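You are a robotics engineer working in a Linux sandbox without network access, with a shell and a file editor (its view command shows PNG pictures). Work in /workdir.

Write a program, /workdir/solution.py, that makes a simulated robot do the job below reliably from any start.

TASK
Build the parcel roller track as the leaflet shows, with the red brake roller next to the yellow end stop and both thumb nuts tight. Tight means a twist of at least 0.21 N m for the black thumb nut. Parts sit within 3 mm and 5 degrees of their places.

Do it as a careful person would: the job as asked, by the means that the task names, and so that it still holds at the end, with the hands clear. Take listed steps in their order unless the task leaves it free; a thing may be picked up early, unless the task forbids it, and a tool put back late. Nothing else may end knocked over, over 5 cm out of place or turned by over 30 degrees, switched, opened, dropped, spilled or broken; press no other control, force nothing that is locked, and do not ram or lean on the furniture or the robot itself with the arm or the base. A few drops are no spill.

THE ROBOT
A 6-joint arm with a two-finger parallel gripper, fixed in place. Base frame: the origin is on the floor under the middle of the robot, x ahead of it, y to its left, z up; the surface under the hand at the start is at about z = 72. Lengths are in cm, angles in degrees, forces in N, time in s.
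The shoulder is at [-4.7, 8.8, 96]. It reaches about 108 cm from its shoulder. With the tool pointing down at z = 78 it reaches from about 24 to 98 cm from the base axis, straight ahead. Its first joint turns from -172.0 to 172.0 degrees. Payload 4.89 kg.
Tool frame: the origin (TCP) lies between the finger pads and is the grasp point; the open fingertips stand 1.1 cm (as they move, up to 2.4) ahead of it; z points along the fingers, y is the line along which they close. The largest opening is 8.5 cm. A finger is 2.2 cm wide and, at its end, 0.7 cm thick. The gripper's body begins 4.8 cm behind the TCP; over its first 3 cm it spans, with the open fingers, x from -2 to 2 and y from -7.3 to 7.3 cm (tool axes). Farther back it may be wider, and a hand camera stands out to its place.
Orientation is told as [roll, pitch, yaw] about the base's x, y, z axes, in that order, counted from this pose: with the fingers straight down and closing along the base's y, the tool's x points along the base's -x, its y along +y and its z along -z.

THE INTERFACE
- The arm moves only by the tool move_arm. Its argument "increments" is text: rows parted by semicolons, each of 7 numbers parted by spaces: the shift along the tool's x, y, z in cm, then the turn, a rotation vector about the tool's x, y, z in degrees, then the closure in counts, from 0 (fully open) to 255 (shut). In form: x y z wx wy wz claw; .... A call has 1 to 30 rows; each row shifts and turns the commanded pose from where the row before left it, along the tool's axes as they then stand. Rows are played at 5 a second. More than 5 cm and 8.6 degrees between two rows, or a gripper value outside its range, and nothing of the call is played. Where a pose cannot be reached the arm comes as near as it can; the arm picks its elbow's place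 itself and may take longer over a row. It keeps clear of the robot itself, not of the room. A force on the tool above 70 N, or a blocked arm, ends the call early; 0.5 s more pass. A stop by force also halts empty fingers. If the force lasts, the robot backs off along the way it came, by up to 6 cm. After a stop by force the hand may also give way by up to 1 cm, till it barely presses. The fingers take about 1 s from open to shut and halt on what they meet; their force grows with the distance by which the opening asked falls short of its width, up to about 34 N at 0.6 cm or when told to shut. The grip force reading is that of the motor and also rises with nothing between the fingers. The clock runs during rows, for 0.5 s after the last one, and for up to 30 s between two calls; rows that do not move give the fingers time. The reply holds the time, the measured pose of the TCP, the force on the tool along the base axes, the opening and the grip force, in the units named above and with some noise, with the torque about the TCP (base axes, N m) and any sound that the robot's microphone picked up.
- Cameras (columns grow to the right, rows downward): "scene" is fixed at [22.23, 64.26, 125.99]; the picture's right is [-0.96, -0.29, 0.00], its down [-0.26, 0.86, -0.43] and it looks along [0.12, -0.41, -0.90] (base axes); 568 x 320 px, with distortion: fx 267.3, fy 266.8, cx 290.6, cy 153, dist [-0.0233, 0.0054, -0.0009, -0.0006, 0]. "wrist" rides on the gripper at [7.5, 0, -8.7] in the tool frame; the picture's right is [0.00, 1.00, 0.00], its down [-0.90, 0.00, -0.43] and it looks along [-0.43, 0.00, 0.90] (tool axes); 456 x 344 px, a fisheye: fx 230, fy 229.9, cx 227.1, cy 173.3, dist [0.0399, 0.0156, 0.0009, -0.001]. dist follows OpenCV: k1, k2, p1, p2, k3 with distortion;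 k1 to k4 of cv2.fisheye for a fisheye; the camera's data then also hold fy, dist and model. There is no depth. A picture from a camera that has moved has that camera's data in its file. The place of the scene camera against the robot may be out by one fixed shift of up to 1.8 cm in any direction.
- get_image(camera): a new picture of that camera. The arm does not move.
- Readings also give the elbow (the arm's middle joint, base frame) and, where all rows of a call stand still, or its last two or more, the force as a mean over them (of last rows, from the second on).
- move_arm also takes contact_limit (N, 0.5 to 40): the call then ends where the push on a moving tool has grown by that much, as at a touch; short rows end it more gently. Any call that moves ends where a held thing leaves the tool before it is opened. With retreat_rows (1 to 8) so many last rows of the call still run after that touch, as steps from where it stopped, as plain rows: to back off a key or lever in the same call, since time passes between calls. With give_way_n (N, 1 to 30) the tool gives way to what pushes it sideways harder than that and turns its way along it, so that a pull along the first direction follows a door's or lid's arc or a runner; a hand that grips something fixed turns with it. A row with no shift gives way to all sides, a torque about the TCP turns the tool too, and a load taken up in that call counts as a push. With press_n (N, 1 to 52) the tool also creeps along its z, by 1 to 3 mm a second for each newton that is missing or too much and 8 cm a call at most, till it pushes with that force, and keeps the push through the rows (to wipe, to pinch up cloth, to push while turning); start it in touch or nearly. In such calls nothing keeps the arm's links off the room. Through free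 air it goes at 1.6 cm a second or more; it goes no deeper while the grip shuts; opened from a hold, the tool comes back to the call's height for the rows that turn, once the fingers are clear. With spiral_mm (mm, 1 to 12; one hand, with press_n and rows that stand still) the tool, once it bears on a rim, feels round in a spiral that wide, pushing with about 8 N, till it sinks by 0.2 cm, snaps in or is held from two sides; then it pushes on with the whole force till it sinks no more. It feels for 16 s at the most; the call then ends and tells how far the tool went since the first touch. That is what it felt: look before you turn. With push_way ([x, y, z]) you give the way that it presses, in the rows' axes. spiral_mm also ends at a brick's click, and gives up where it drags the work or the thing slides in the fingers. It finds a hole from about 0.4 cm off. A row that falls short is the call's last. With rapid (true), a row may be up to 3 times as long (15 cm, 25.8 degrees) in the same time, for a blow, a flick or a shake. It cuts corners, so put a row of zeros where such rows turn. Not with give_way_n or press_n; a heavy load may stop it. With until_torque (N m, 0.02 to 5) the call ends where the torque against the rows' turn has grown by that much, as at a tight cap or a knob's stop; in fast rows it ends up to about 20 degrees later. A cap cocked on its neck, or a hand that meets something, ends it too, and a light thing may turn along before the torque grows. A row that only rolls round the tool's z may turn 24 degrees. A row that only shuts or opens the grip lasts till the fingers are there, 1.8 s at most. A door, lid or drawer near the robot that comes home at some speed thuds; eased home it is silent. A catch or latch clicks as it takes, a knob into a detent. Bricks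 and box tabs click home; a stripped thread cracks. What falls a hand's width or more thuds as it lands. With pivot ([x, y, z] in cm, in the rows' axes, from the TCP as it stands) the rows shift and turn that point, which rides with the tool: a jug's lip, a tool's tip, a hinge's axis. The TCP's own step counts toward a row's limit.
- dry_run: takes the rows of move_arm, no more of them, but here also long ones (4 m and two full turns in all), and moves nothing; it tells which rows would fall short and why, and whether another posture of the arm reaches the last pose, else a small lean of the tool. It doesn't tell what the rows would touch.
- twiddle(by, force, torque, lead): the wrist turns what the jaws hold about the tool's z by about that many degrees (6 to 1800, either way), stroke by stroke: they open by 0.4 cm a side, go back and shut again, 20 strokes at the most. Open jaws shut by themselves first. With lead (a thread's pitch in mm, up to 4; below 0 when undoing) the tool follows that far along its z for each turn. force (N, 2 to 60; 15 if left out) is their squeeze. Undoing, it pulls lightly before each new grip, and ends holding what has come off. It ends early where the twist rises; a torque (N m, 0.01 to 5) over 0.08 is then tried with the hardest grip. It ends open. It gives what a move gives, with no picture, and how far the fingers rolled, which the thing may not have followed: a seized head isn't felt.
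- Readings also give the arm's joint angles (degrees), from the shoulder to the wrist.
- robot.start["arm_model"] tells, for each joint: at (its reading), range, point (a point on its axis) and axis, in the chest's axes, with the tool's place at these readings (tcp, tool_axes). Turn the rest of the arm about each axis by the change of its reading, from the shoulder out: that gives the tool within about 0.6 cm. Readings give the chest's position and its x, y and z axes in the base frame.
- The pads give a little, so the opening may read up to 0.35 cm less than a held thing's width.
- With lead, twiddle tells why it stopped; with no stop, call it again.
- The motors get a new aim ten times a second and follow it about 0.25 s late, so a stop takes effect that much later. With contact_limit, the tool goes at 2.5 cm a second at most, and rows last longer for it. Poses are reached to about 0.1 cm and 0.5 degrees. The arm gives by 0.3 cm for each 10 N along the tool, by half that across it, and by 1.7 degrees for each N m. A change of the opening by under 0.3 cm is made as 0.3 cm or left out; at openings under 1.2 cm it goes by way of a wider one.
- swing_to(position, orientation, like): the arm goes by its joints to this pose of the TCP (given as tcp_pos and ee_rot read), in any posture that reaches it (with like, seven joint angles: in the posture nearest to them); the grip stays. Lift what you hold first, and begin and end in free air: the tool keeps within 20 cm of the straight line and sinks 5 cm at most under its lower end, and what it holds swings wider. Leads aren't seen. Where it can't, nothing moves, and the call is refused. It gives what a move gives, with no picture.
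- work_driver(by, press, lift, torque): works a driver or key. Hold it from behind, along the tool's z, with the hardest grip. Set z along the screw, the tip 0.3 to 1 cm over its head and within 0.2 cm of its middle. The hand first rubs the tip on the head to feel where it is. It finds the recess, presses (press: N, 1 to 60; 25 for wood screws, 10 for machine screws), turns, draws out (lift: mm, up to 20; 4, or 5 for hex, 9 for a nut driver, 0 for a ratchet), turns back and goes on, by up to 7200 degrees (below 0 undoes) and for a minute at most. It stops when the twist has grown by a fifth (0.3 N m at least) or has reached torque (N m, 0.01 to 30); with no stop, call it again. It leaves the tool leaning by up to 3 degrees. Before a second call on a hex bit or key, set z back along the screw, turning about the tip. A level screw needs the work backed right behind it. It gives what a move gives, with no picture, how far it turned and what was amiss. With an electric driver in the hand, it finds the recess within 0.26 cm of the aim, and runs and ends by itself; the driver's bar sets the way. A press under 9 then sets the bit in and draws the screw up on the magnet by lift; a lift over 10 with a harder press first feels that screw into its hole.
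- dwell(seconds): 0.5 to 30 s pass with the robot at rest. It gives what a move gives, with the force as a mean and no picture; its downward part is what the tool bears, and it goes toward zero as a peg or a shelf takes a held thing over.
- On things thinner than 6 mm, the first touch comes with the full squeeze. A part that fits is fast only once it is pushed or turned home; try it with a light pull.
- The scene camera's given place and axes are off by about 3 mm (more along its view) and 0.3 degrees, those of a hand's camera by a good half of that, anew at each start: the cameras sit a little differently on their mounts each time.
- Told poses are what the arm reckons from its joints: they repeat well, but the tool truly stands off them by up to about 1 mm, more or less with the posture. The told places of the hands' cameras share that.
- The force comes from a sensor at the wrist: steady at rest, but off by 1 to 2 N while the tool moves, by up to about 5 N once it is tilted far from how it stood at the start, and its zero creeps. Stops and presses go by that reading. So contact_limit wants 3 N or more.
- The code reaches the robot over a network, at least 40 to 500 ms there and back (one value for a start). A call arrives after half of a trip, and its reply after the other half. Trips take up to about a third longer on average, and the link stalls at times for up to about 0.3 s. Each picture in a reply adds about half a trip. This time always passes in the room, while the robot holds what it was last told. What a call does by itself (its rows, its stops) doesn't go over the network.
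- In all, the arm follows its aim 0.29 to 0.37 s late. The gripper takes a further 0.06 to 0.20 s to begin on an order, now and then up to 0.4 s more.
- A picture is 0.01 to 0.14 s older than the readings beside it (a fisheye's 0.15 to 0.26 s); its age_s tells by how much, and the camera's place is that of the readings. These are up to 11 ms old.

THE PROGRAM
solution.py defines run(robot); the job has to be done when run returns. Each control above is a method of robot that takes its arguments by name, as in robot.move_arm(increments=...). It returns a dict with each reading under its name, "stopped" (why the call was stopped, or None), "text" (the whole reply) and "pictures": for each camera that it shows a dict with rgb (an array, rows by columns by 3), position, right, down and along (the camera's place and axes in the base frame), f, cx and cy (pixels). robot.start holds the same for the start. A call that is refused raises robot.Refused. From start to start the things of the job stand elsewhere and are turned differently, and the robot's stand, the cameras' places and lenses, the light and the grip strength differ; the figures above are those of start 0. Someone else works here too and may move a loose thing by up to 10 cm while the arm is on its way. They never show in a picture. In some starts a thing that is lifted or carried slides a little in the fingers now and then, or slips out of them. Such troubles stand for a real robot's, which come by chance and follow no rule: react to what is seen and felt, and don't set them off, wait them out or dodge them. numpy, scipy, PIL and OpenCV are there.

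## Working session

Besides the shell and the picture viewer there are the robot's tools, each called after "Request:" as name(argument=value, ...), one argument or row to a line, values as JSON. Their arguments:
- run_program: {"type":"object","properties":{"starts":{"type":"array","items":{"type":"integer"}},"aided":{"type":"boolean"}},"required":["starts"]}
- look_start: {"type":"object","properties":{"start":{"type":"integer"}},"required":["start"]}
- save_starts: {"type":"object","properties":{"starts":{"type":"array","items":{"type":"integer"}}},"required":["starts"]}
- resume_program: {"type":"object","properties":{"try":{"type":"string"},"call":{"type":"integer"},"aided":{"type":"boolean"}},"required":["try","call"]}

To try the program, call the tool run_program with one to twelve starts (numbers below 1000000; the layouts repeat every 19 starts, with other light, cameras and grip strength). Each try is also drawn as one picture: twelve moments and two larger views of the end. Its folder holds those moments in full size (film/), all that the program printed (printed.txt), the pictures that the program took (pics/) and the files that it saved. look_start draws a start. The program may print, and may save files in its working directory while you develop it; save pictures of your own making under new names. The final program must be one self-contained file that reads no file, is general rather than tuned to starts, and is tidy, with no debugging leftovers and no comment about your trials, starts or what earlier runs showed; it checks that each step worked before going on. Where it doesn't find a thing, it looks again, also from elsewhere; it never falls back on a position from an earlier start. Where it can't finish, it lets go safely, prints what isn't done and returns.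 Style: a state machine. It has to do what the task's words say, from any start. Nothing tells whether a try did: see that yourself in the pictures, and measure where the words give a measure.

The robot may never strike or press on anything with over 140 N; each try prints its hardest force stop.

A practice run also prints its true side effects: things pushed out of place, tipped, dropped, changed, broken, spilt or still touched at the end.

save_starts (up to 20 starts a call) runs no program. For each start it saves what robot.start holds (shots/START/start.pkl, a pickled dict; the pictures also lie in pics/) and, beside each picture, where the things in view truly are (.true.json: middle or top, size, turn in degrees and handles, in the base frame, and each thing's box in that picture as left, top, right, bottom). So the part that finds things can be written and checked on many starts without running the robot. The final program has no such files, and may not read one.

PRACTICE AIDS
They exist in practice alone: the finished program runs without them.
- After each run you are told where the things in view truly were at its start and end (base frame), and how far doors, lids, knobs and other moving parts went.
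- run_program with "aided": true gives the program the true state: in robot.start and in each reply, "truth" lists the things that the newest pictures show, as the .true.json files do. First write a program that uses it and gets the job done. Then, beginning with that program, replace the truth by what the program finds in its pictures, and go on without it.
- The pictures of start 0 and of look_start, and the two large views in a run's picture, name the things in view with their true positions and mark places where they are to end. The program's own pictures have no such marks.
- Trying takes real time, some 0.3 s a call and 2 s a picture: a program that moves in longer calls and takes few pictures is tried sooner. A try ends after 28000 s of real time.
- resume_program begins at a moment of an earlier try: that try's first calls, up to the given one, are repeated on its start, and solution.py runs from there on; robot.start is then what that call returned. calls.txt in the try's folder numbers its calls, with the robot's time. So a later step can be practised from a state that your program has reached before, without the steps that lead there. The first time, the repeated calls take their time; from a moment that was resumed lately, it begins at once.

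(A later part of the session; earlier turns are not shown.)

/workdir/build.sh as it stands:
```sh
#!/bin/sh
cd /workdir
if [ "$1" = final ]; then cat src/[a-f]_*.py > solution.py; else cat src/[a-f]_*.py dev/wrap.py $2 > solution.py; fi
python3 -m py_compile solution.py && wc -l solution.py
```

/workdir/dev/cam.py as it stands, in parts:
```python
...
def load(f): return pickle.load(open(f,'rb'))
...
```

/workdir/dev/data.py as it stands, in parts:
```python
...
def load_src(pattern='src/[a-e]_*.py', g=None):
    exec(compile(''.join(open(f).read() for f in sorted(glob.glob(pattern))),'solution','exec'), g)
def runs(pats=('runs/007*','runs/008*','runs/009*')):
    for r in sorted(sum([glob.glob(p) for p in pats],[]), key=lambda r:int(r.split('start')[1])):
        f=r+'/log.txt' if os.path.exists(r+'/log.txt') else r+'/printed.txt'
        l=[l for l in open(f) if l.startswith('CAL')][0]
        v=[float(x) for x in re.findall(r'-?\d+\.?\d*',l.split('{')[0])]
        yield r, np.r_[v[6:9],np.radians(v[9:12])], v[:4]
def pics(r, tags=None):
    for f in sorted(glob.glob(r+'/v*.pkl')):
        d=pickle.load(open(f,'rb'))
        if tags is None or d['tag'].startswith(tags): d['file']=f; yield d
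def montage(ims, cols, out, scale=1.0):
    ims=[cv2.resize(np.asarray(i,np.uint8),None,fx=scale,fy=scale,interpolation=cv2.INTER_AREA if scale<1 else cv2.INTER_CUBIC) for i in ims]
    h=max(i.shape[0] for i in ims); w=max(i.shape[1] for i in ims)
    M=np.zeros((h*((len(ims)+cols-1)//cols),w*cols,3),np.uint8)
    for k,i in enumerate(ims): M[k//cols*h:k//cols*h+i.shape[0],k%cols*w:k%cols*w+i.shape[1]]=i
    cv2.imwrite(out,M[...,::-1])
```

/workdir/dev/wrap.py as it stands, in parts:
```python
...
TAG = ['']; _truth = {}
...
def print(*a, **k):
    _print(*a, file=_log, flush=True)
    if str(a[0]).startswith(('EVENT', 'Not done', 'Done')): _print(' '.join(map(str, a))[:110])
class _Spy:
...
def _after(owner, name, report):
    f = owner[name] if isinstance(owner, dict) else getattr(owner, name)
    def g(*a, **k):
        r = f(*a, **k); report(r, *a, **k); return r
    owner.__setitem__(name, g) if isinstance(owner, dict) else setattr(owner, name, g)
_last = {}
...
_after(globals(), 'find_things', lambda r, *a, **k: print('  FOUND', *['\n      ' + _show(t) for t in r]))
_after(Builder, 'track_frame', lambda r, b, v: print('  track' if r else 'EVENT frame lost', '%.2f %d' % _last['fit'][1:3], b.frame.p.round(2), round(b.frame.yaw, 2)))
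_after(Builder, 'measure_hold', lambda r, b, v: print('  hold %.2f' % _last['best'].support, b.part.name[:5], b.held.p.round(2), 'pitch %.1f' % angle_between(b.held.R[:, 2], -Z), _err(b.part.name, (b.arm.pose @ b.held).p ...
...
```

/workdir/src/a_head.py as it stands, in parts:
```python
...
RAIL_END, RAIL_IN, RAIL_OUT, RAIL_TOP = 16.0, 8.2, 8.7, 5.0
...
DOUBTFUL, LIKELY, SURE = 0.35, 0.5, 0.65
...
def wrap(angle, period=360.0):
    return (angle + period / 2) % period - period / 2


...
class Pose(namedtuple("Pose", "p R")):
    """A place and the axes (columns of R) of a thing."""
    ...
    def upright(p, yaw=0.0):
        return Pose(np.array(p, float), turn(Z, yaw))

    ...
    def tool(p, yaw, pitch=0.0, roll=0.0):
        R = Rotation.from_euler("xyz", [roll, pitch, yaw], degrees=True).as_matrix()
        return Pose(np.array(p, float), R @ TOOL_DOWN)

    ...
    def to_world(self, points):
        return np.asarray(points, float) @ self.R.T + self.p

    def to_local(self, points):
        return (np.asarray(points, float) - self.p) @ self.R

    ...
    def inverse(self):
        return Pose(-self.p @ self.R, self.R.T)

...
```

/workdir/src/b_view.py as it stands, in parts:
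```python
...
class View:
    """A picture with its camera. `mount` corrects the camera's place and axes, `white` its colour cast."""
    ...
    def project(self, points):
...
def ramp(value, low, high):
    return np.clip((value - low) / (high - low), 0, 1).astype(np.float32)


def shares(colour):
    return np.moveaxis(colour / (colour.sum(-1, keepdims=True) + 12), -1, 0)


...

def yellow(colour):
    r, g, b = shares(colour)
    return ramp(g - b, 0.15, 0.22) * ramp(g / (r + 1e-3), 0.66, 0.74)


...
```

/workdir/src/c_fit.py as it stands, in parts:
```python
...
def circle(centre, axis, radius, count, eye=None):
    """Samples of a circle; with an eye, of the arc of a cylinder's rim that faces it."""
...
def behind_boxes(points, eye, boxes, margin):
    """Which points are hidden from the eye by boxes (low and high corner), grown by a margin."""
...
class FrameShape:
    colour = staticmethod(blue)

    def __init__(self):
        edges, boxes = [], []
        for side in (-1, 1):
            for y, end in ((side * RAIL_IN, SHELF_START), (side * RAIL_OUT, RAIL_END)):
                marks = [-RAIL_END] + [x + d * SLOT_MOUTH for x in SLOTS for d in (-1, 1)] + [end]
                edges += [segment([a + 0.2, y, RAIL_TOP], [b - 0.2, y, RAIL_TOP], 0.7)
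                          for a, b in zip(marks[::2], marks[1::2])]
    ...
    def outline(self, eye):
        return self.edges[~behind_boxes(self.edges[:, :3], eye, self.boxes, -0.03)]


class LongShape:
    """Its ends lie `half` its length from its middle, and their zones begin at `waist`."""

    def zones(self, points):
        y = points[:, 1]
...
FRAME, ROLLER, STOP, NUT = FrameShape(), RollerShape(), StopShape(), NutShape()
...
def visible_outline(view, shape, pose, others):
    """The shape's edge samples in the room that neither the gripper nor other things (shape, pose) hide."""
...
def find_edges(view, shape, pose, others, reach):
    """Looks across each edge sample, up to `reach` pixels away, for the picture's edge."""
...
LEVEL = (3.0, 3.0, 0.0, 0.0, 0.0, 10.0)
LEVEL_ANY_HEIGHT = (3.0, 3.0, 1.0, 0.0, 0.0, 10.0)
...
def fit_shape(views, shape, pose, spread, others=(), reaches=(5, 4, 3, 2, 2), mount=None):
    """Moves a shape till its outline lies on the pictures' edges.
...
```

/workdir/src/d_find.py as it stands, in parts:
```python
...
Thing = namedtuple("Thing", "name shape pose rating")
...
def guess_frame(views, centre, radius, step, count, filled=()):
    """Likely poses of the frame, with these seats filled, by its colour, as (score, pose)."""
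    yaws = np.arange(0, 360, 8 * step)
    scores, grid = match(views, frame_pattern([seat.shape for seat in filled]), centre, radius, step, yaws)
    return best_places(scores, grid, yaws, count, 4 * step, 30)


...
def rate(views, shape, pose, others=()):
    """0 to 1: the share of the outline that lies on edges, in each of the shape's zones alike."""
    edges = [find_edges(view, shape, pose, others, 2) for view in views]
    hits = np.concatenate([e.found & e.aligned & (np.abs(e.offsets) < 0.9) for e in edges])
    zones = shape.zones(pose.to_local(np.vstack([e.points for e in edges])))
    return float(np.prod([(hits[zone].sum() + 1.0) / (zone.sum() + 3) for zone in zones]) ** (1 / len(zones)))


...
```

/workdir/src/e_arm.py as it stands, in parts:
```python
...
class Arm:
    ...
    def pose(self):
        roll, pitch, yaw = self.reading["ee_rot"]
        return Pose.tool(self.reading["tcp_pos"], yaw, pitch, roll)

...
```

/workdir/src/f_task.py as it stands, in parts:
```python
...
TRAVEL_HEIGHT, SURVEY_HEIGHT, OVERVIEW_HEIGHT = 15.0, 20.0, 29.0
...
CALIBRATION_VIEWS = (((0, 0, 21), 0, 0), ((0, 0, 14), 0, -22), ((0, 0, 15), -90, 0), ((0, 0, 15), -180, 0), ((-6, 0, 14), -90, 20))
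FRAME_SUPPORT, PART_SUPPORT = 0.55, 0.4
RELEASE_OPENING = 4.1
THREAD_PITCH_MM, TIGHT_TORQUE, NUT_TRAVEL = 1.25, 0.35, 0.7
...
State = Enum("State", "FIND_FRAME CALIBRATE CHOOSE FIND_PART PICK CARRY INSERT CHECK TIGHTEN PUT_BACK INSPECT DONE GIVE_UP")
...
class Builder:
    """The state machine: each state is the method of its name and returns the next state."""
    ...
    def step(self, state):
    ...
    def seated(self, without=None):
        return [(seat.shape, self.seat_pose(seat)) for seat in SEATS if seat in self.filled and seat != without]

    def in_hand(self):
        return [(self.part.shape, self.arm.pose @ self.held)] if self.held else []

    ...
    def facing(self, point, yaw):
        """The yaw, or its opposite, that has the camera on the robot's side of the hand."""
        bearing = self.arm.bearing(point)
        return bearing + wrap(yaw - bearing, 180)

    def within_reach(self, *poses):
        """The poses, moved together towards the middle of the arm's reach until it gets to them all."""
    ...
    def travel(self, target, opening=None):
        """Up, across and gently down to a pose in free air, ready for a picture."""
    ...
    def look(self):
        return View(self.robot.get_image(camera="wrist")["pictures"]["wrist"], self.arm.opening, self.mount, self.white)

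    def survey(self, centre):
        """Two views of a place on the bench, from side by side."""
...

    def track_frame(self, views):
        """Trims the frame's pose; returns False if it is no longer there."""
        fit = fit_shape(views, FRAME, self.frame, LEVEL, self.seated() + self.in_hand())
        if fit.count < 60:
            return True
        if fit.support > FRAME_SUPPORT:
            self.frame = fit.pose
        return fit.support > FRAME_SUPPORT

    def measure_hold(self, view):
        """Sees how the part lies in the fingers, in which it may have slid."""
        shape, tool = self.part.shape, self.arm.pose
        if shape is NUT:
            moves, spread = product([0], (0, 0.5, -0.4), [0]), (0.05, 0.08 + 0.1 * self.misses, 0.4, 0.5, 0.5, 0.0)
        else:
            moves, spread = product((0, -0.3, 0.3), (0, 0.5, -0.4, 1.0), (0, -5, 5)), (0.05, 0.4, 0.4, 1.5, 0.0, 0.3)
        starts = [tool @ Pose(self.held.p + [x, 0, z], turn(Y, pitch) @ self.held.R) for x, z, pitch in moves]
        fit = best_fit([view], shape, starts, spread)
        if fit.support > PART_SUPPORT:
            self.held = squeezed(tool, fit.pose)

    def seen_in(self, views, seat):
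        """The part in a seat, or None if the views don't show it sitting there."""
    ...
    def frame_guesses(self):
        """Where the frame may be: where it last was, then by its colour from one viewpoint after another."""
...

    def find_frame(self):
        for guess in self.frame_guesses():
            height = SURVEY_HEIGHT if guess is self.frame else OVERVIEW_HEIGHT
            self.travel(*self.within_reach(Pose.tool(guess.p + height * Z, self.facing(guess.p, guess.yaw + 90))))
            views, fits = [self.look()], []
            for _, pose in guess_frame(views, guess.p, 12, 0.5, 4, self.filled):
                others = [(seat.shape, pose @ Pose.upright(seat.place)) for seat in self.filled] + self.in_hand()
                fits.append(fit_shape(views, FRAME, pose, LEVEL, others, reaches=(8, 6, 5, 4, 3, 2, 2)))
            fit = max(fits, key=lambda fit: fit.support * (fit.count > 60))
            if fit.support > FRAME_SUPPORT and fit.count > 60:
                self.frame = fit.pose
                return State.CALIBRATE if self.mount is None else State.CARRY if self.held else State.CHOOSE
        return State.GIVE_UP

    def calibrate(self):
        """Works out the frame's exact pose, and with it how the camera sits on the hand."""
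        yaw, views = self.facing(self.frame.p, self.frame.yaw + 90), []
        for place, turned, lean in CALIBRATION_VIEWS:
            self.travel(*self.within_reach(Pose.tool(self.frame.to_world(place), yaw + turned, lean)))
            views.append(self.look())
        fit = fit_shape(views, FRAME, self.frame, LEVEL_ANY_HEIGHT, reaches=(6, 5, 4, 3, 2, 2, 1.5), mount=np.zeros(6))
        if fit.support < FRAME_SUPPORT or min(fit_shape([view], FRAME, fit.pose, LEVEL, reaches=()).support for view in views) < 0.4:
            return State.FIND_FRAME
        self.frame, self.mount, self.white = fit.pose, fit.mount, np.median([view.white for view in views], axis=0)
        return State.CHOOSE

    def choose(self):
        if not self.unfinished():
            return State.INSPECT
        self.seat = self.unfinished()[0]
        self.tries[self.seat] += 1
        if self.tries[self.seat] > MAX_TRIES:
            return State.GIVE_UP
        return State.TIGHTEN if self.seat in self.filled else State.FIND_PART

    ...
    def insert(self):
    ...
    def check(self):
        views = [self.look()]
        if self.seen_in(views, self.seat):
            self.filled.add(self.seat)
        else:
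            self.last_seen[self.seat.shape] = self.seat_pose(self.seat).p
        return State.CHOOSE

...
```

View /workdir/tmp/m.png

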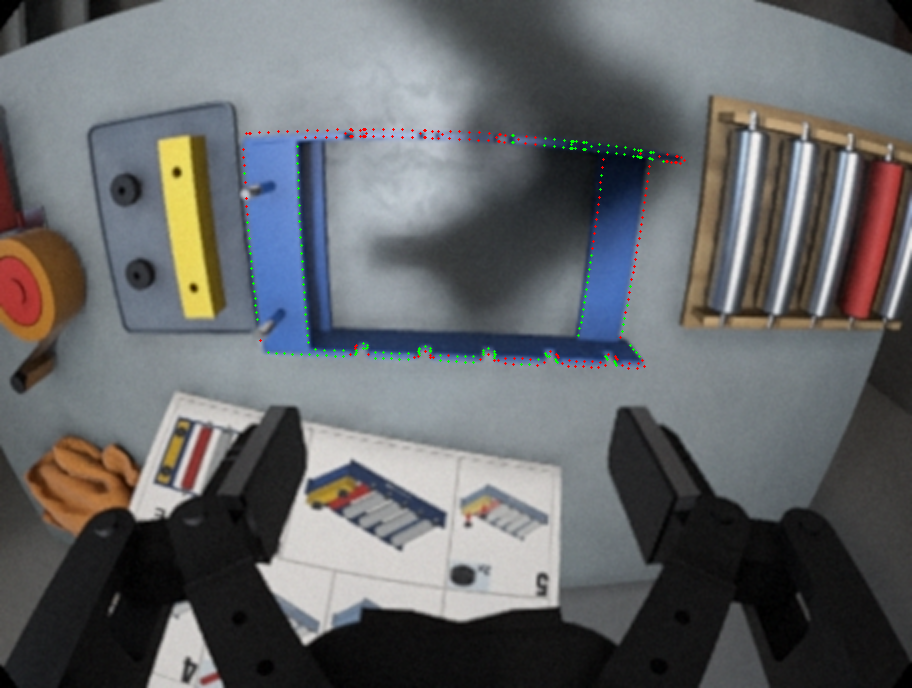

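```bash
cd /workdir && export OMP_NUM_THREADS=1 && cat > tmp/g2.py <<'E'
import sys; sys.path.insert(0,'dev'); from data import *
load_src(g=globals()); exec(os.environ.get('SET',''))
from collections import defaultdict
SH=lambda n: ROLLER if n.endswith('roller') else STOP if n.endswith('stop') else NUT if n.endswith('nut') else None
R=defaultdict(list); rng=np.random.default_rng(0)
for r,m,F in runs():
    F=Pose.upright(F[:3],F[3])
    for d in list(pics(r,('frame0','survey','over','left')))[::1]:
        tag=d['tag'].replace('brake','steel')
        if tag!='frame0' and rng.random()<.6: continue
        v=View(d,d['reading']['width'],None if tag=='frame0' else m)
        others=[(SH(u['name']),Pose.upright(u['centre'],u['yaw'])) for u in d['truth'] if SH(u['name']) and abs(F.to_local(u['centre'])[0])<16]
        f=fit_shape([v],FRAME,F,LEVEL,others)
        bad=[]
        for sh in ([5.2,0],[-5.2,0],[1.5,0],[0,1.5],[3,3]):
            G=F@Pose.upright(sh+[0]); g=fit_shape([v],FRAME,G,LEVEL,[(s,G@F.inverse()@p) for s,p in others])
            if np.linalg.norm(g.pose.p-F.p)>.5: bad.append(g.support)
        R[tag].append((f.support,f.count,np.linalg.norm(f.pose.p-F.p),abs(f.pose.yaw-F.yaw),max(bad+[0])))
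for k,a in R.items():
    a=np.array(a); print(k,len(a),'support',np.percentile(a[:,0],[0,10,50]).round(2),'count',np.percentile(a[:,1],[0,50]),'err',np.percentile(a[:,2],[50,100]).round(2),np.percentile(a[:,3],[50,100]).round(2),'wrong',np.percentile(a[:,4],[50,90,100]).round(2))
E
python3 tmp/g2.py > tmp/o1.txt & SET="
def pale(c):
    r,g,b=shares(c); return ramp(b-r,.04,.1)*ramp(b-g,.02,.06)
FrameShape.colour=staticmethod(pale)" python3 tmp/g2.py > tmp/o2.txt; wait; cat tmp/o1.txt; echo; cat tmp/o2.txt
```

```text
frame0 18 support [0.4  0.51 0.79] count [339.  350.5] err [0.24 0.51] [0.17 0.37] wrong [0.44 0.51 0.53]
survey steel 34 support [0.58 0.68 0.79] count [112. 147.] err [0.11 0.47] [0.08 0.32] wrong [0.57 0.64 0.68]
over steel 38 support [0.77 0.79 0.84] count [ 90.  118.5] err [0.03 0.07] [0.03 0.09] wrong [0.57 0.67 0.72]
left steel 36 support [0.74 0.79 0.85] count [128. 169.] err [0.02 0.07] [0.02 0.06] wrong [0.57 0.66 0.71]
over stop 9 support [0.88 0.88 0.95] count [85. 95.] err [0.04 0.07] [0.03 0.08] wrong [0.72 0.76 0.76]
over nut 13 support [0.71 0.71 0.8 ] count [ 95. 113.] err [0.04 0.12] [0.08 0.24] wrong [0.66 0.68 0.71]
left nut 14 support [0.38 0.7  0.8 ] count [115. 152.] err [0.05 0.17] [0.06 0.29] wrong [0.66 0.69 0.72]
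survey nut 21 support [0.81 0.82 0.87] count [121. 149.] err [0.08 0.33] [0.07 1.02] wrong [0.65 0.72 0.78]
left stop 4 support [0.69 0.7  0.71] count [144. 148.] err [0.03 0.1 ] [0.08 0.32] wrong [0.66 0.69 0.7 ]
survey stop 7 support [0.88 0.89 0.94] count [177. 180.] err [0.09 0.11] [0.06 0.1 ] wrong [0.6  0.61 0.62]

frame0 18 support [0.5  0.63 0.88] count [339.  350.5] err [0.23 0.5 ] [0.17 0.38] wrong [0.52 0.59 0.59]
survey steel 34 support [0.77 0.79 0.89] count [123.  149.5] err [0.26 0.49] [0.14 0.34] wrong [0.67 0.73 0.75]
over steel 38 support [0.84 0.87 0.93] count [ 90.  118.5] err [0.03 0.07] [0.02 0.11] wrong [0.66 0.76 0.85]
left steel 36 support [0.83 0.89 0.92] count [128. 169.] err [0.02 0.07] [0.03 0.09] wrong [0.63 0.73 0.77]
over stop 9 support [0.91 0.92 0.96] count [85. 95.] err [0.04 0.07] [0.02 0.1 ] wrong [0.72 0.78 0.79]
over nut 13 support [0.8  0.82 0.92] count [ 94. 113.] err [0.05 0.12] [0.09 0.22] wrong [0.69 0.72 0.73]
left nut 14 support [0.43 0.84 0.91] count [115. 152.] err [0.05 0.18] [0.06 0.28] wrong [0.66 0.71 0.74]
survey nut 21 support [0.47 0.88 0.92] count [121. 149.] err [0.07 0.32] [0.08 0.46] wrong [0.73 0.83 0.86]
left stop 4 support [0.85 0.86 0.89] count [144. 148.] err [0.03 0.11] [0.09 0.3 ] wrong [0.68 0.73 0.74]
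survey stop 7 support [0.93 0.94 0.96] count [177. 180.] err [0.09 0.11] [0.05 0.1 ] wrong [0.68 0.7  0.72]
```

```bash
cd /workdir && export OMP_NUM_THREADS=1 && python3 - <<'E'
p='src/c_fit.py'; s=open(p).read()
s=s.replace('''        return self.edges[~behind_boxes(self.edges[:, :3], eye, self.boxes, -0.03)]
''','''        return self.edges[~behind_boxes(self.edges[:, :3], eye, self.boxes, -0.03)]

    @staticmethod
    def zones(points):
        crosswise = (np.abs(points[:, 1]) < RAIL_IN - 0.1) | (np.abs(points[:, 0]) > RAIL_END - 0.1)
        return crosswise, ~crosswise
''')
open(p,'w').write(s)
p='tmp/g2.py'; s=open(p).read()
s=s.replace("bad.append(g.support)","bad.append(rate([v],FRAME,g.pose,[(s,G@F.inverse()@p) for s,p in others]))").replace("append((f.support,","append((rate([v],FRAME,f.pose,others),")
s=s.replace("        R[tag]","        if rate([v],FRAME,f.pose,others)<.55: print(d['file'],tag,round(rate([v],FRAME,f.pose,others),2))\n        R[tag]")
open(p,'w').write(s)
E
python3 tmp/g2.py > tmp/o1.txt & SET="
def pale(c):
    r,g,b=shares(c); return ramp(b-r,.07,.14)*ramp(b-g,.035,.08)
FrameShape.colour=staticmethod(pale)" python3 tmp/g2.py > tmp/o2.txt; wait; cat tmp/o1.txt; echo; cat tmp/o2.txt
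```

```text
runs/007_start1/v124.pkl over stop 0.46
runs/007_start2/v002.pkl frame0 0.49
runs/007_start3/v135.pkl over stop 0.51
runs/008_start4/v031.pkl survey steel 0.54
runs/008_start4/v089.pkl survey steel 0.54
runs/008_start4/v122.pkl over stop 0.45
runs/008_start4/v148.pkl left nut 0.52
runs/008_start5/v002.pkl frame0 0.54
runs/009_start8/v133.pkl left stop 0.47
runs/009_start8/v153.pkl left nut 0.29
runs/009_start9/v023.pkl over steel 0.44
runs/009_start10/v002.pkl frame0 0.47
runs/009_start10/v128.pkl left stop 0.49
runs/009_start11/v160.pkl over nut 0.49
runs/009_start12/v120.pkl over stop 0.44
runs/009_start12/v168.pkl left nut 0.53
runs/009_start14/v002.pkl frame0 0.45
runs/009_start15/v002.pkl frame0 0.37
runs/009_start16/v002.pkl frame0 0.54
runs/009_start16/v163.pkl over nut 0.46
runs/009_start16/v170.pkl left nut 0.53
runs/009_start18/v002.pkl frame0 0.5
frame0 18 support [0.37 0.46 0.75] count [339.  350.5] err [0.24 0.51] [0.17 0.37] wrong [0.21 0.25 0.27]
survey steel 34 support [0.54 0.59 0.66] count [112. 147.] err [0.11 0.47] [0.08 0.32] wrong [0.41 0.52 0.55]
over steel 38 support [0.44 0.65 0.78] count [ 90.  118.5] err [0.03 0.07] [0.03 0.09] wrong [0.32 0.49 0.63]
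left steel 36 support [0.61 0.68 0.8 ] count [128. 169.] err [0.02 0.07] [0.02 0.06] wrong [0.35 0.51 0.6 ]
over stop 9 support [0.44 0.44 0.62] count [85. 95.] err [0.04 0.07] [0.03 0.08] wrong [0.32 0.45 0.5 ]
over nut 13 support [0.46 0.5  0.64] count [ 95. 113.] err [0.04 0.12] [0.08 0.24] wrong [0.18 0.28 0.35]
left nut 14 support [0.29 0.52 0.61] count [115. 152.] err [0.05 0.17] [0.06 0.29] wrong [0.2  0.31 0.37]
survey nut 21 support [0.7  0.71 0.76] count [121. 149.] err [0.08 0.33] [0.07 1.02] wrong [0.42 0.59 0.63]
left stop 4 support [0.47 0.48 0.53] count [144. 148.] err [0.03 0.1 ] [0.08 0.32] wrong [0.33 0.43 0.47]
survey stop 7 support [0.79 0.8  0.85] count [177. 180.] err [0.09 0.11] [0.06 0.1 ] wrong [0.41 0.43 0.43]

runs/007_start1/v124.pkl over stop 0.46
runs/007_start2/v002.pkl frame0 0.52
runs/008_start4/v122.pkl over stop 0.45
runs/009_start8/v153.pkl left nut 0.36
runs/009_start8/v155.pkl survey nut 0.39
runs/009_start10/v002.pkl frame0 0.55
runs/009_start14/v002.pkl frame0 0.51
runs/009_start15/v002.pkl frame0 0.43
runs/009_start18/v002.pkl frame0 0.54
frame0 18 support [0.43 0.52 0.8 ] count [339.  350.5] err [0.23 0.5 ] [0.17 0.4 ] wrong [0.23 0.27 0.28]
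survey steel 34 support [0.63 0.64 0.74] count [123.  149.5] err [0.26 0.49] [0.13 0.34] wrong [0.52 0.56 0.59]
over steel 38 support [0.61 0.76 0.84] count [ 90.  118.5] err [0.03 0.07] [0.03 0.1 ] wrong [0.39 0.58 0.69]
left steel 36 support [0.69 0.76 0.85] count [128. 169.] err [0.02 0.07] [0.03 0.09] wrong [0.4  0.53 0.63]
over stop 9 support [0.45 0.46 0.63] count [85. 95.] err [0.04 0.07] [0.02 0.1 ] wrong [0.33 0.45 0.5 ]
over nut 13 support [0.55 0.66 0.79] count [ 95. 113.] err [0.04 0.12] [0.08 0.21] wrong [0.24 0.3  0.33]
left nut 14 support [0.36 0.62 0.73] count [115. 152.] err [0.05 0.17] [0.06 0.29] wrong [0.22 0.3  0.33]
survey nut 21 support [0.39 0.73 0.78] count [121. 149.] err [0.07 0.33] [0.07 0.49] wrong [0.47 0.6  0.64]
left stop 4 support [0.69 0.69 0.7 ] count [144. 148.] err [0.03 0.11] [0.09 0.32] wrong [0.36 0.44 0.47]
survey stop 7 support [0.81 0.81 0.85] count [177. 180.] err [0.09 0.11] [0.06 0.1 ] wrong [0.42 0.43 0.43]
```

```bash
cd /workdir && export OMP_NUM_THREADS=1 && cat > tmp/g3.py <<'E'
import sys; sys.path.insert(0,'dev'); from data import *
load_src(g=globals())
SH=lambda n: ROLLER if n.endswith('roller') else STOP if n.endswith('stop') else NUT if n.endswith('nut') else None
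r,m,F=[x for x in runs() if x[0].endswith('start8')][0]; F=Pose.upright(F[:3],F[3]); ims=[]
for n in ('v153','v155'):
    d=pickle.load(open(r+'/'+n+'.pkl','rb')); v=View(d,d['reading']['width'],m)
    others=[(SH(u['name']),Pose.upright(u['centre'],u['yaw'])) for u in d['truth'] if SH(u['name']) and abs(F.to_local(u['centre'])[0])<16]
    f=fit_shape([v],FRAME,F,LEVEL,others); print(F.p,F.yaw,f.pose.p,f.pose.yaw,[(t['centre'],t['yaw']) for t in d['truth'] if 'frame' in t['name']])
    im=cv2.resize(d['rgb'],None,fx=1.4,fy=1.4,interpolation=cv2.INTER_CUBIC); e=find_edges(v,FRAME,f.pose,others,2)
    for p,ok in zip(v.project(e.points),e.found&(abs(e.offsets)<.8)): cv2.circle(im,tuple(np.round(p*1.4+.2).astype(int)),1,(0,255,0) if ok else (255,0,0),-1)
    ims.append(im)
montage(ims,2,'tmp/m.png')
E
python3 tmp/g3.py; sed -n '/\[146\]/,/\[153\]/p' runs/009_start8/log.txt | cut -c1-260
```

```text
[34.19 67.84 71.97] 3.1699999999968296 [34.07830086 67.71222047 71.97      ] 3.2046591216539397 [([34.1, 67.6, 76.8], 2.0)]
[34.19 67.84 71.97] 3.1699999999968296 [34.18945002 67.50632625 71.97      ] 2.145587990503693 [([34.1, 67.6, 76.8], 2.0)]
   [146] pic over nut
  refit [-0.05 -0.07  0.  ] -0.24 0.72 92
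   [147] move t=228.3 [48.43, 63.46, 85.4] [0.2, 0.1, 93.1] F[0.76, -0.42, -0.11] T[0.07, 0.18, -0.01] w2.83  
   [148] move t=230.4 [48.34, 63.44, 83.98] [0.3, 0.1, 93.1] F[-2.2, -0.7, -1.2] T[-0.06, 0.13, 0.01] w2.83 {'contact_limit': 5} ['stopped in row 8: the force on the tool changed by as much as was asked; the commanded pose now lies on the ro']
  depth 1.52
   [149] pic down nut
EVENT spiral
   [150] move t=248.7 [48.2, 63.06, 83.13] [-0.3, -0.4, 89.9] F[0.81, -0.17, 6.93] T[-0.07, 0.1, 0.0] w2.83 {'press_n': 8, 'spiral_mm': 3} ['the tool went since the first touch: [-0.12, -0.39, -0.06]']
  depth 0.67
   [151] move t=250.4 [48.2, 63.05, 83.13] [-0.2, -0.4, 89.8] F[0.37, 0.67, -0.09] T[-0.09, 0.03, 0.01] w4.13  
   [152] move t=252.3 [48.03, 63.13, 88.16] [-0.2, -0.4, 89.8] F[0.29, -0.01, -0.49] T[-0.06, 0.1, 0.01] w4.13  
   [153] pic left nut
```

View /workdir/tmp/m.png

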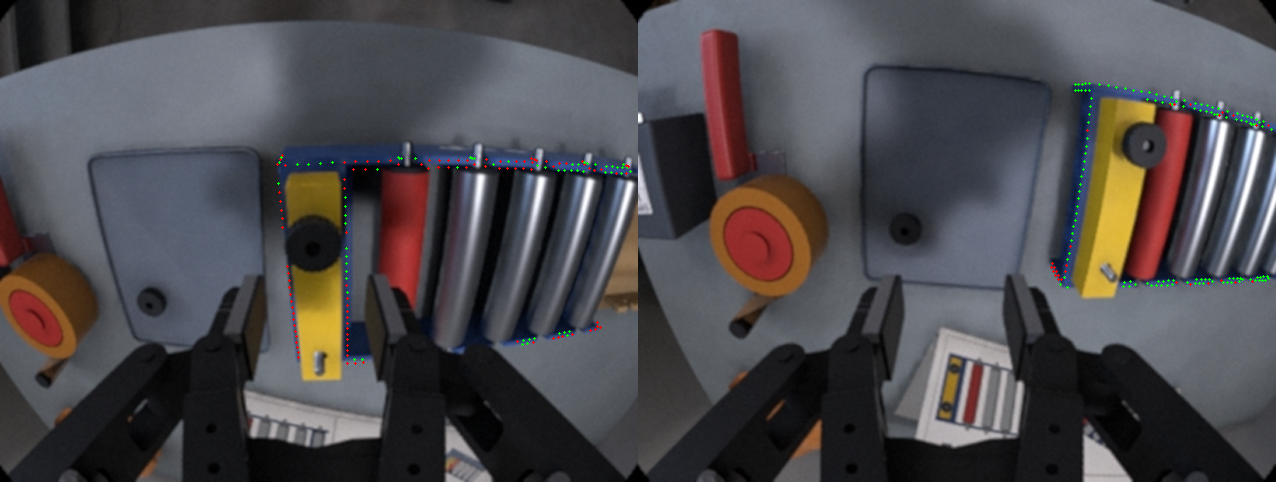

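```bash
cd /workdir && python3 - <<'E'
p='src/b_view.py'; s=open(p).read()
s=s.replace('''def yellow(colour):''','''def bluish(colour):
    r, g, b = shares(colour)
    return ramp(b - r, 0.08, 0.15) * ramp(b - g, 0.04, 0.09)


def yellow(colour):''')
open(p,'w').write(s)
p='src/c_fit.py'; s=open(p).read()
s=s.replace("colour = staticmethod(blue)","colour = staticmethod(bluish)")
open(p,'w').write(s)
p='src/f_task.py'; s=open(p).read()
a=s.index("    def track_frame"); b=s.index("    def measure_hold")
s=s[:a]+'''    def fit_frame(self, views, pose):
        """The frame, with what is built on it so far, fitted from a guess."""
        others = [(seat.shape, pose @ Pose.upright(seat.place)) for seat in self.filled] + self.in_hand()
        pose = fit_shape(views, FRAME, pose, LEVEL, others, reaches=(7, 5, 4, 3, 2, 2)).pose
        return Thing("frame", FRAME, pose, rate(views, FRAME, pose, others))

    def track_frame(self, views):
        """Whether the frame still stands about where it stood; views from over it trim its pose."""
        if sum(len(visible_outline(view, FRAME, self.frame, self.seated())[0]) for view in views) < 60:
            return True
        seen = self.fit_frame(views, self.frame)
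        if seen.rating < SURE:
            moves = [Pose.upright(side * by * axis) for by in (0.5, 1, 2, 3, 4, 5, 6, 7, 8, 9, 10) for side in (-1, 1) for axis in (X, Y)]
            rival = max((self.fit_frame(views, self.frame @ move) for move in moves), key=lambda thing: thing.rating)
            seen = rival if rival.rating > seen.rating + 0.08 else seen
        if seen.rating < DOUBTFUL or np.linalg.norm(seen.pose.p - self.frame.p) > 1.5:
            return False
        if np.abs(self.frame.to_local(np.mean([view.eye for view in views], axis=0))[:2]).max() < RAIL_END + 2:
            self.frame = seen.pose
        return True

'''+s[b:]
a=s.index("    def find_frame"); b=s.index("    def choose")
s=s[:a]+'''    def find_frame(self):
        for guess in self.frame_guesses():
            height = SURVEY_HEIGHT if guess is self.frame else OVERVIEW_HEIGHT
            self.travel(*self.within_reach(Pose.tool(guess.p + height * Z, self.facing(guess.p, guess.yaw + 90))))
            views = [self.look()]
            seen = max((self.fit_frame(views, pose) for _, pose in guess_frame(views, guess.p, 12, 0.5, 4, self.filled)),
                       key=lambda thing: thing.rating)
            if seen.rating > DOUBTFUL:
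                self.frame = seen.pose
                return State.CALIBRATE if self.mount is None else State.CARRY if self.held else State.CHOOSE
        return State.GIVE_UP

    def calibrate(self):
        """Works out the frame's exact pose, and with it how the camera sits on the hand."""
        yaw, views = self.facing(self.frame.p, self.frame.yaw + 90), []
        for place, turned, lean in CALIBRATION_VIEWS:
            self.travel(*self.within_reach(Pose.tool(self.frame.to_world(place), yaw + turned, lean)))
            views.append(self.look())
        fit = fit_shape(views, FRAME, self.frame, LEVEL_ANY_HEIGHT, reaches=(8, 6, 5, 4, 3, 2, 2, 1.5), mount=np.zeros(6))
        if rate(views, FRAME, fit.pose) < LIKELY or min(rate([view], FRAME, fit.pose) for view in views) < DOUBTFUL:
            return State.FIND_FRAME
        self.frame, self.mount, self.white = fit.pose, fit.mount, np.median([view.white for view in views], axis=0)
        return State.CHOOSE

'''+s[b:]
s=s.replace("FRAME_SUPPORT, PART_SUPPORT = 0.55, 0.4\n","PART_SUPPORT = 0.4\n")
s=s.replace('''        views = [self.look()]
        if self.seen_in(views, self.seat):''','''        views = [self.look()]
        if self.track_frame(views) and self.seen_in(views, self.seat):''')
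open(p,'w').write(s)
p='dev/wrap.py'; s=open(p).read()
s=s.replace("""_after(Builder, 'track_frame', lambda r, b, v: print('  track' if r else 'EVENT frame lost', '%.2f %d' % _last['fit'][1:3], b.frame.p.round(2), round(b.frame.yaw, 2)))""",
"""_after(Builder, 'fit_frame', lambda r, *a: _last.setdefault('frames', []).append(r.rating))
_after(Builder, 'track_frame', lambda r, b, v: print('  track' if r else 'EVENT frame lost', (lambda f: '%.2f %.2f' % (f[0], max(f)))(_last.pop('frames', [-1])), b.frame.p.round(2), round(b.frame.yaw, 2)))
_after(Builder, 'find_frame', lambda r, b: print('  frames', np.round(_last.pop('frames', []), 2)))""")
open(p,'w').write(s)
E
./build.sh
```

```text
1431 solution.py
```

Request:
run_program(
  starts=[0],
  aided=true,
)

```text
start 0: the program ran to its end; ended at 769 s after 236 calls; force stops 0; side effects: none; picture: runs/012_start0/film.png
truly, at the start (base frame, cm): roller track frame middle [43.8, 52.8, 76.8], turned -2.0 degrees; steel track roller middle [-2.5, 49.7, 74.8], turned 0.0 degrees; steel track roller middle [8.7, 49.8, 74.8], turned 0.0 degrees; steel track roller middle [14.3, 49.8, 74.8], turned 0.0 degrees; steel track roller middle [19.9, 49.8, 74.8], turned 0.0 degrees; red brake roller middle [3.1, 49.7, 74.8], turned 0.0 degrees; yellow end stop middle [66.7, 50.4, 73.8], turned -1.0 degrees; black thumb nut middle [73.6, 46.3, 73.2], turned -91.0 degrees; black thumb nut middle [73.8, 54.3, 73.2], turned -91.0 degrees; roller cradle middle [8.7, 49.8, 73.8], turned 0.0 degrees
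truly, at the end (base frame, cm): roller track frame middle [43.8, 52.8, 76.8], turned -2.0 degrees; steel track roller middle [30.6, 53.4, 75.8], turned -2.0 degrees; steel track roller middle [35.8, 53.2, 75.8], turned -2.0 degrees; steel track roller middle [41.0, 52.9, 75.8], turned -2.0 degrees; steel track roller middle [46.2, 52.7, 75.8], turned -3.0 degrees; red brake roller middle [51.4, 52.5, 75.8], turned -2.0 degrees; yellow end stop middle [57.6, 52.2, 78.4], turned -3.0 degrees; black thumb nut middle [57.9, 57.2, 80.6], turned -54.0 degrees; black thumb nut middle [57.5, 47.2, 80.6], turned -61.0 degrees; roller track leaflet middle [55.4, 81.5, 85.3], turned -12.0 degrees; roller cradle middle [8.7, 49.8, 73.8], turned 0.0 degrees; end stop tray middle [70.1, 50.5, 72.4], turned -1.0 degrees
EVENT unconfirmed steel 0.11 [-26.5   -4.52   3.77] y3 t1 err[-2.8 -0.5  1. ]
EVENT FIND_PART>CHOOSE steel roller 
Done: the track is built and both thumb nuts are tight.
```

```bash
cd /workdir && grep -v '^   \[' runs/012_start0/log.txt | grep -v 'STATE C[HA]' | cut -c1-120 | head -75; echo ....; grep -A3 -E 'twid' runs/012_start0/log.txt | cut -c1-420 | head -24
```

```text
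STATE FIND_FRAME  None
  frames [0.36 0.48 0.14 0.19]
CAL [43.78 52.82 71.99] -2.27 (array([-0.03,  0.17, -0.23]), array([-0.2 ,  0.05, -0.16]))
STATE FIND_PART steel roller (2.4, 0.0, 3.8)
  track 0.83 0.83 [43.78 52.82 71.99] -2.27
  FOUND 
      red b 0.53 [-40.45  -4.69   2.84] y3 t0 err[0.1 0.  0. ] 
      steel 0.52 [-27.12  -3.58   4.72] y4 t19 err[2.2 0.5 1.9] 
      steel 0.50 [-29.29  -4.21   2.83] y2 t0 err[ 0. -0.  0.] 
      steel 0.45 [-46.48  -5.     3.73] y2 t0 err[-0.4 -0.   0.9] 
      steel 0.44 [-42.78  -4.59   4.32] y0 t18 err[-2.3  0.2  1.5] 
      steel 0.39 [-9.88 -0.56  2.51] y-4 t8 err[14.   2.8 -0.3] 
      steel 0.38 [-32.49  -3.67   2.08] y3 t2 err[ 2.5  0.6 -0.7]
  grasp (array([-4. ,  0. ,  0.8]), array([11., 19., 92.]), 4.6)
EVENT unconfirmed steel 0.11 [-26.5   -4.52   3.77] y3 t1 err[-2.8 -0.5  1. ]
EVENT FIND_PART>CHOOSE steel roller 
STATE FIND_PART steel roller (2.4, 0.0, 3.8)
  track 0.79 0.79 [43.78 52.82 71.99] -2.27
  FOUND 
      steel 0.66 [-23.7   -3.99   2.83] y2 t0 err[ 0. -0.  0.] 
      steel 0.61 [-29.29  -4.24   2.84] y2 t0 err[ 0.  -0.1  0. ] 
      red b 0.59 [-40.48  -4.68   2.73] y3 t1 err[ 0.   0.  -0.1] 
      steel 0.51 [-34.89  -4.47   2.77] y2 t0 err[ 0.  -0.1 -0. ] 
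      steel 0.48 [-46.41  -4.98   3.79] y2 t0 err[-0.3 -0.   1. ] 
      steel 0.43 [-9.44 -0.79  1.69] y-1 t2 err[14.4  2.6 -1.1] 
      steel 0.37 [-32.24  -4.7    4.07] y0 t6 err[ 2.7 -0.4  1.3]
  grasp (array([-0. ,  0. ,  0.8]), array([-0.,  0., 90.]), 4.6)
  close steel 0.66 [-23.71  -4.     2.83] y2 t0 err[ 0. -0.  0.]
STATE PICK steel roller (2.4, 0.0, 3.8)
  grasp (array([ 0. , -0. ,  0.8]), array([-0., -0., 90.]), 4.6)
  grip 0.82 3.13
STATE INSERT steel roller (2.4, 0.0, 3.8)
  hold 0.91 steel [0.   0.   0.78] pitch 0.8 err[-0.1  0.   0.1]
  track 0.84 0.84 [43.76 52.8  71.99] -2.31
  gap 0.13
  gap 0.13
  gap 0.13
  track 0.78 0.78 [43.77 52.78 71.99] -2.26
  seen steel 0.63 [ 2.4  -0.02  3.82] y-0 t0 err[-0. -0.  0.]
STATE FIND_PART steel roller (-2.8, 0.0, 3.8)
  track 0.82 0.82 [43.77 52.78 71.99] -2.26
  FOUND 
      red b 0.65 [-40.46  -4.67   2.85] y2 t0 err[0.1 0.  0. ] 
      steel 0.63 [-34.87  -4.43   2.86] y2 t0 err[ 0.  -0.1  0. ] 
      steel 0.59 [-29.28  -4.19   2.84] y2 t0 err[ 0. -0.  0.] 
      steel 0.53 [-46.04  -4.91   2.79] y2 t1 err[ 0.1 -0.  -0. ] 
      steel 0.42 [-26.48  -4.37   2.7 ] y-2 t8 err[ 2.8 -0.3 -0.1] 
      steel 0.39 [-43.37  -5.04   3.97] y4 t1 err[ 2.7 -0.2  1.2]
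  grasp (array([-4. ,  0. ,  0.8]), array([30., -0., 90.]), 4.6)
  close steel 0.66 [-29.28  -4.2    2.83] y2 t0 err[ 0.  -0.1  0. ]
STATE PICK steel roller (-2.8, 0.0, 3.8)
  grasp (array([-4. ,  0. ,  0.8]), array([30., -0., 90.]), 4.6)
  grip 0.88 3.21
STATE INSERT steel roller (-2.8, 0.0, 3.8)
  hold 0.82 steel [-4.    0.    1.85] pitch 0.1 err[-0.1 -0.1  0. ]
  track 0.83 0.83 [43.77 52.82 71.99] -2.28
  gap 0.10
  gap 0.10
  gap 0.10
  track 0.77 0.77 [43.78 52.81 71.99] -2.28
  seen steel 0.53 [-2.82 -0.    3.83] y0 t0 err[-0.  -0.1  0. ]
STATE FIND_PART steel roller (-8.0, 0.0, 3.8)
  track 0.81 0.81 [43.78 52.81 71.99] -2.28
  FOUND 
      red b 0.65 [-40.46  -4.71   2.83] y2 t0 err[0.1 0.  0. ] 
      steel 0.61 [-34.88  -4.45   2.84] y2 t0 err[ 0. -0.  0.] 
      steel 0.56 [-46.06  -4.95   2.76] y2 t0 err[ 0.1  0.  -0.1] 
      steel 0.39 [-32.1   -4.65   2.75] y-2 t8 err[ 2.8 -0.4 -0.1]
  grasp (array([-4. , -0. ,  0.8]), array([30.,  0., 90.]), 4.6)
  close steel 0.66 [-34.88  -4.48   2.82] y2 t0 err[ 0.  -0.1  0. ]
STATE PICK steel roller (-8.0, 0.0, 3.8)
  grasp (array([-4. , -0. ,  0.8]), array([30., -0., 90.]), 4.6)
  grip 0.81 3.16
STATE INSERT steel roller (-8.0, 0.0, 3.8)
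  hold 0.92 steel [-3.83 -0.    1.76] pitch 0.3 err[-0.  -0.1  0.1]
....
   [189] twid t=451.4 [57.45, 47.19, 82.93] [0.5, 0.7, -122.3] F[0.35, -0.38, 0.34] T[0.03, 0.04, 0.0] w4.21 {'by': 1800, 'force': 15, 'torque': 0.35, 'lead': 1.25} ['fingers rolled: 1110.0', 'strokes: 7']
   [190] twid t=514.2 [57.36, 47.22, 82.67] [0.3, 0.2, -122.2] F[0.51, 0.06, 0.11] T[0.02, 0.03, -0.01] w4.21 {'by': 1800, 'force': 15, 'torque': 0.35, 'lead': 1.25} ['fingers rolled: 900.0', 'strokes: 6']
   [191] twid t=539.3 [57.48, 47.22, 82.63] [0.2, -0.4, -44.8] F[-0.01, -0.23, 0.52] T[0.03, 0.06, -0.02] w4.24 {'by': 1800, 'force': 15, 'torque': 0.35, 'lead': 1.25} ['fingers rolled: 129.0', 'strokes: 3', 'stopped: the twist at the wrist rose to the torque asked for']
   [192] move t=540.3 [57.48, 47.21, 82.63] [0.2, -0.4, -44.8] F[0.03, -0.23, 0.54] T[0.06, 0.02, -0.01] w4.24  
   [193] move t=542.5 [57.45, 47.19, 88.58] [0.2, -0.4, -44.8] F[0.13, -0.12, 0.53] T[-0.01, 0.02, -0.03] w4.24  
   [194] move t=547.3 [57.47, 47.26, 87.07] [0.0, -0.2, 87.5] F[0.15, 0.02, 0.62] T[-0.02, 0.0, 0.0] w4.64  
--
   [225] twid t=663.8 [57.88, 57.22, 82.89] [0.0, -0.5, -112.2] F[0.15, -0.29, 0.1] T[0.03, 0.08, -0.01] w4.29 {'by': 1800, 'force': 15, 'torque': 0.35, 'lead': 1.25} ['fingers rolled: 1100.0', 'strokes: 7']
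   [226] twid t=727.9 [57.98, 57.26, 82.63] [0.0, -0.5, -112.5] F[-0.31, -0.23, 0.34] T[0.03, -0.06, -0.01] w4.35 {'by': 1800, 'force': 15, 'torque': 0.35, 'lead': 1.25} ['fingers rolled: 900.0', 'strokes: 6']
   [227] twid t=753.5 [57.85, 57.26, 82.62] [-0.2, 0.2, -47.6] F[0.35, -0.01, 0.57] T[-0.01, 0.03, -0.01] w4.29 {'by': 1800, 'force': 15, 'torque': 0.35, 'lead': 1.25} ['fingers rolled: 129.0', 'strokes: 3', 'stopped: the twist at the wrist rose to the torque asked for']
   [228] move t=754.4 [57.85, 57.26, 82.62] [-0.2, 0.2, -47.6] F[0.39, -0.04, 0.6] T[0.02, 0.06, 0.0] w4.29  
   [229] move t=756.5 [57.83, 57.24, 88.64] [-0.2, 0.2, -47.6] F[0.24, -0.11, 0.5] T[-0.01, 0.06, -0.01] w4.29  
   [230] move t=761.3 [57.82, 57.24, 87.11] [0.2, 0.1, 87.7] F[0.42, 0.03, 0.32] T[0.0, 0.07, -0.01] w4.56  
```

View /workdir/runs/012_start0/film.png

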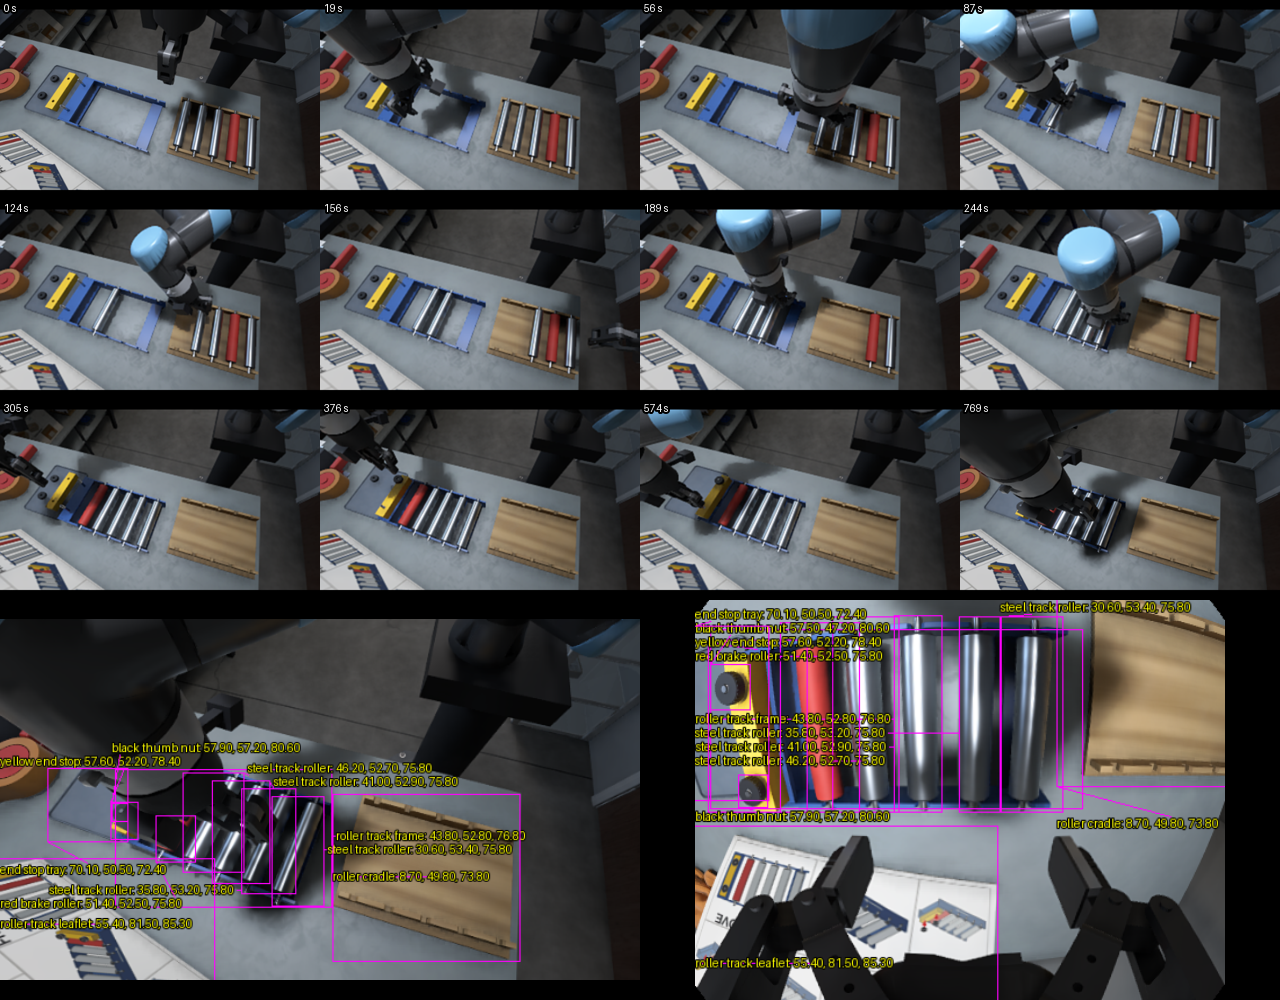

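```bash
cd /workdir && cat > dev/surveys.py <<'E'
def run(robot):
    b = Builder(_Spy(robot)); s = State.FIND_FRAME
    while s not in (State.CHOOSE, State.GIVE_UP): s = b.step(s)
    for tag, x in (('cradle', -32), ('tray', 26)):
        TAG[0] = tag; b.survey(b.frame.to_world([x, 0, 0]))
E
./build.sh dev dev/surveys.py
```

```text
1436 solution.py
```

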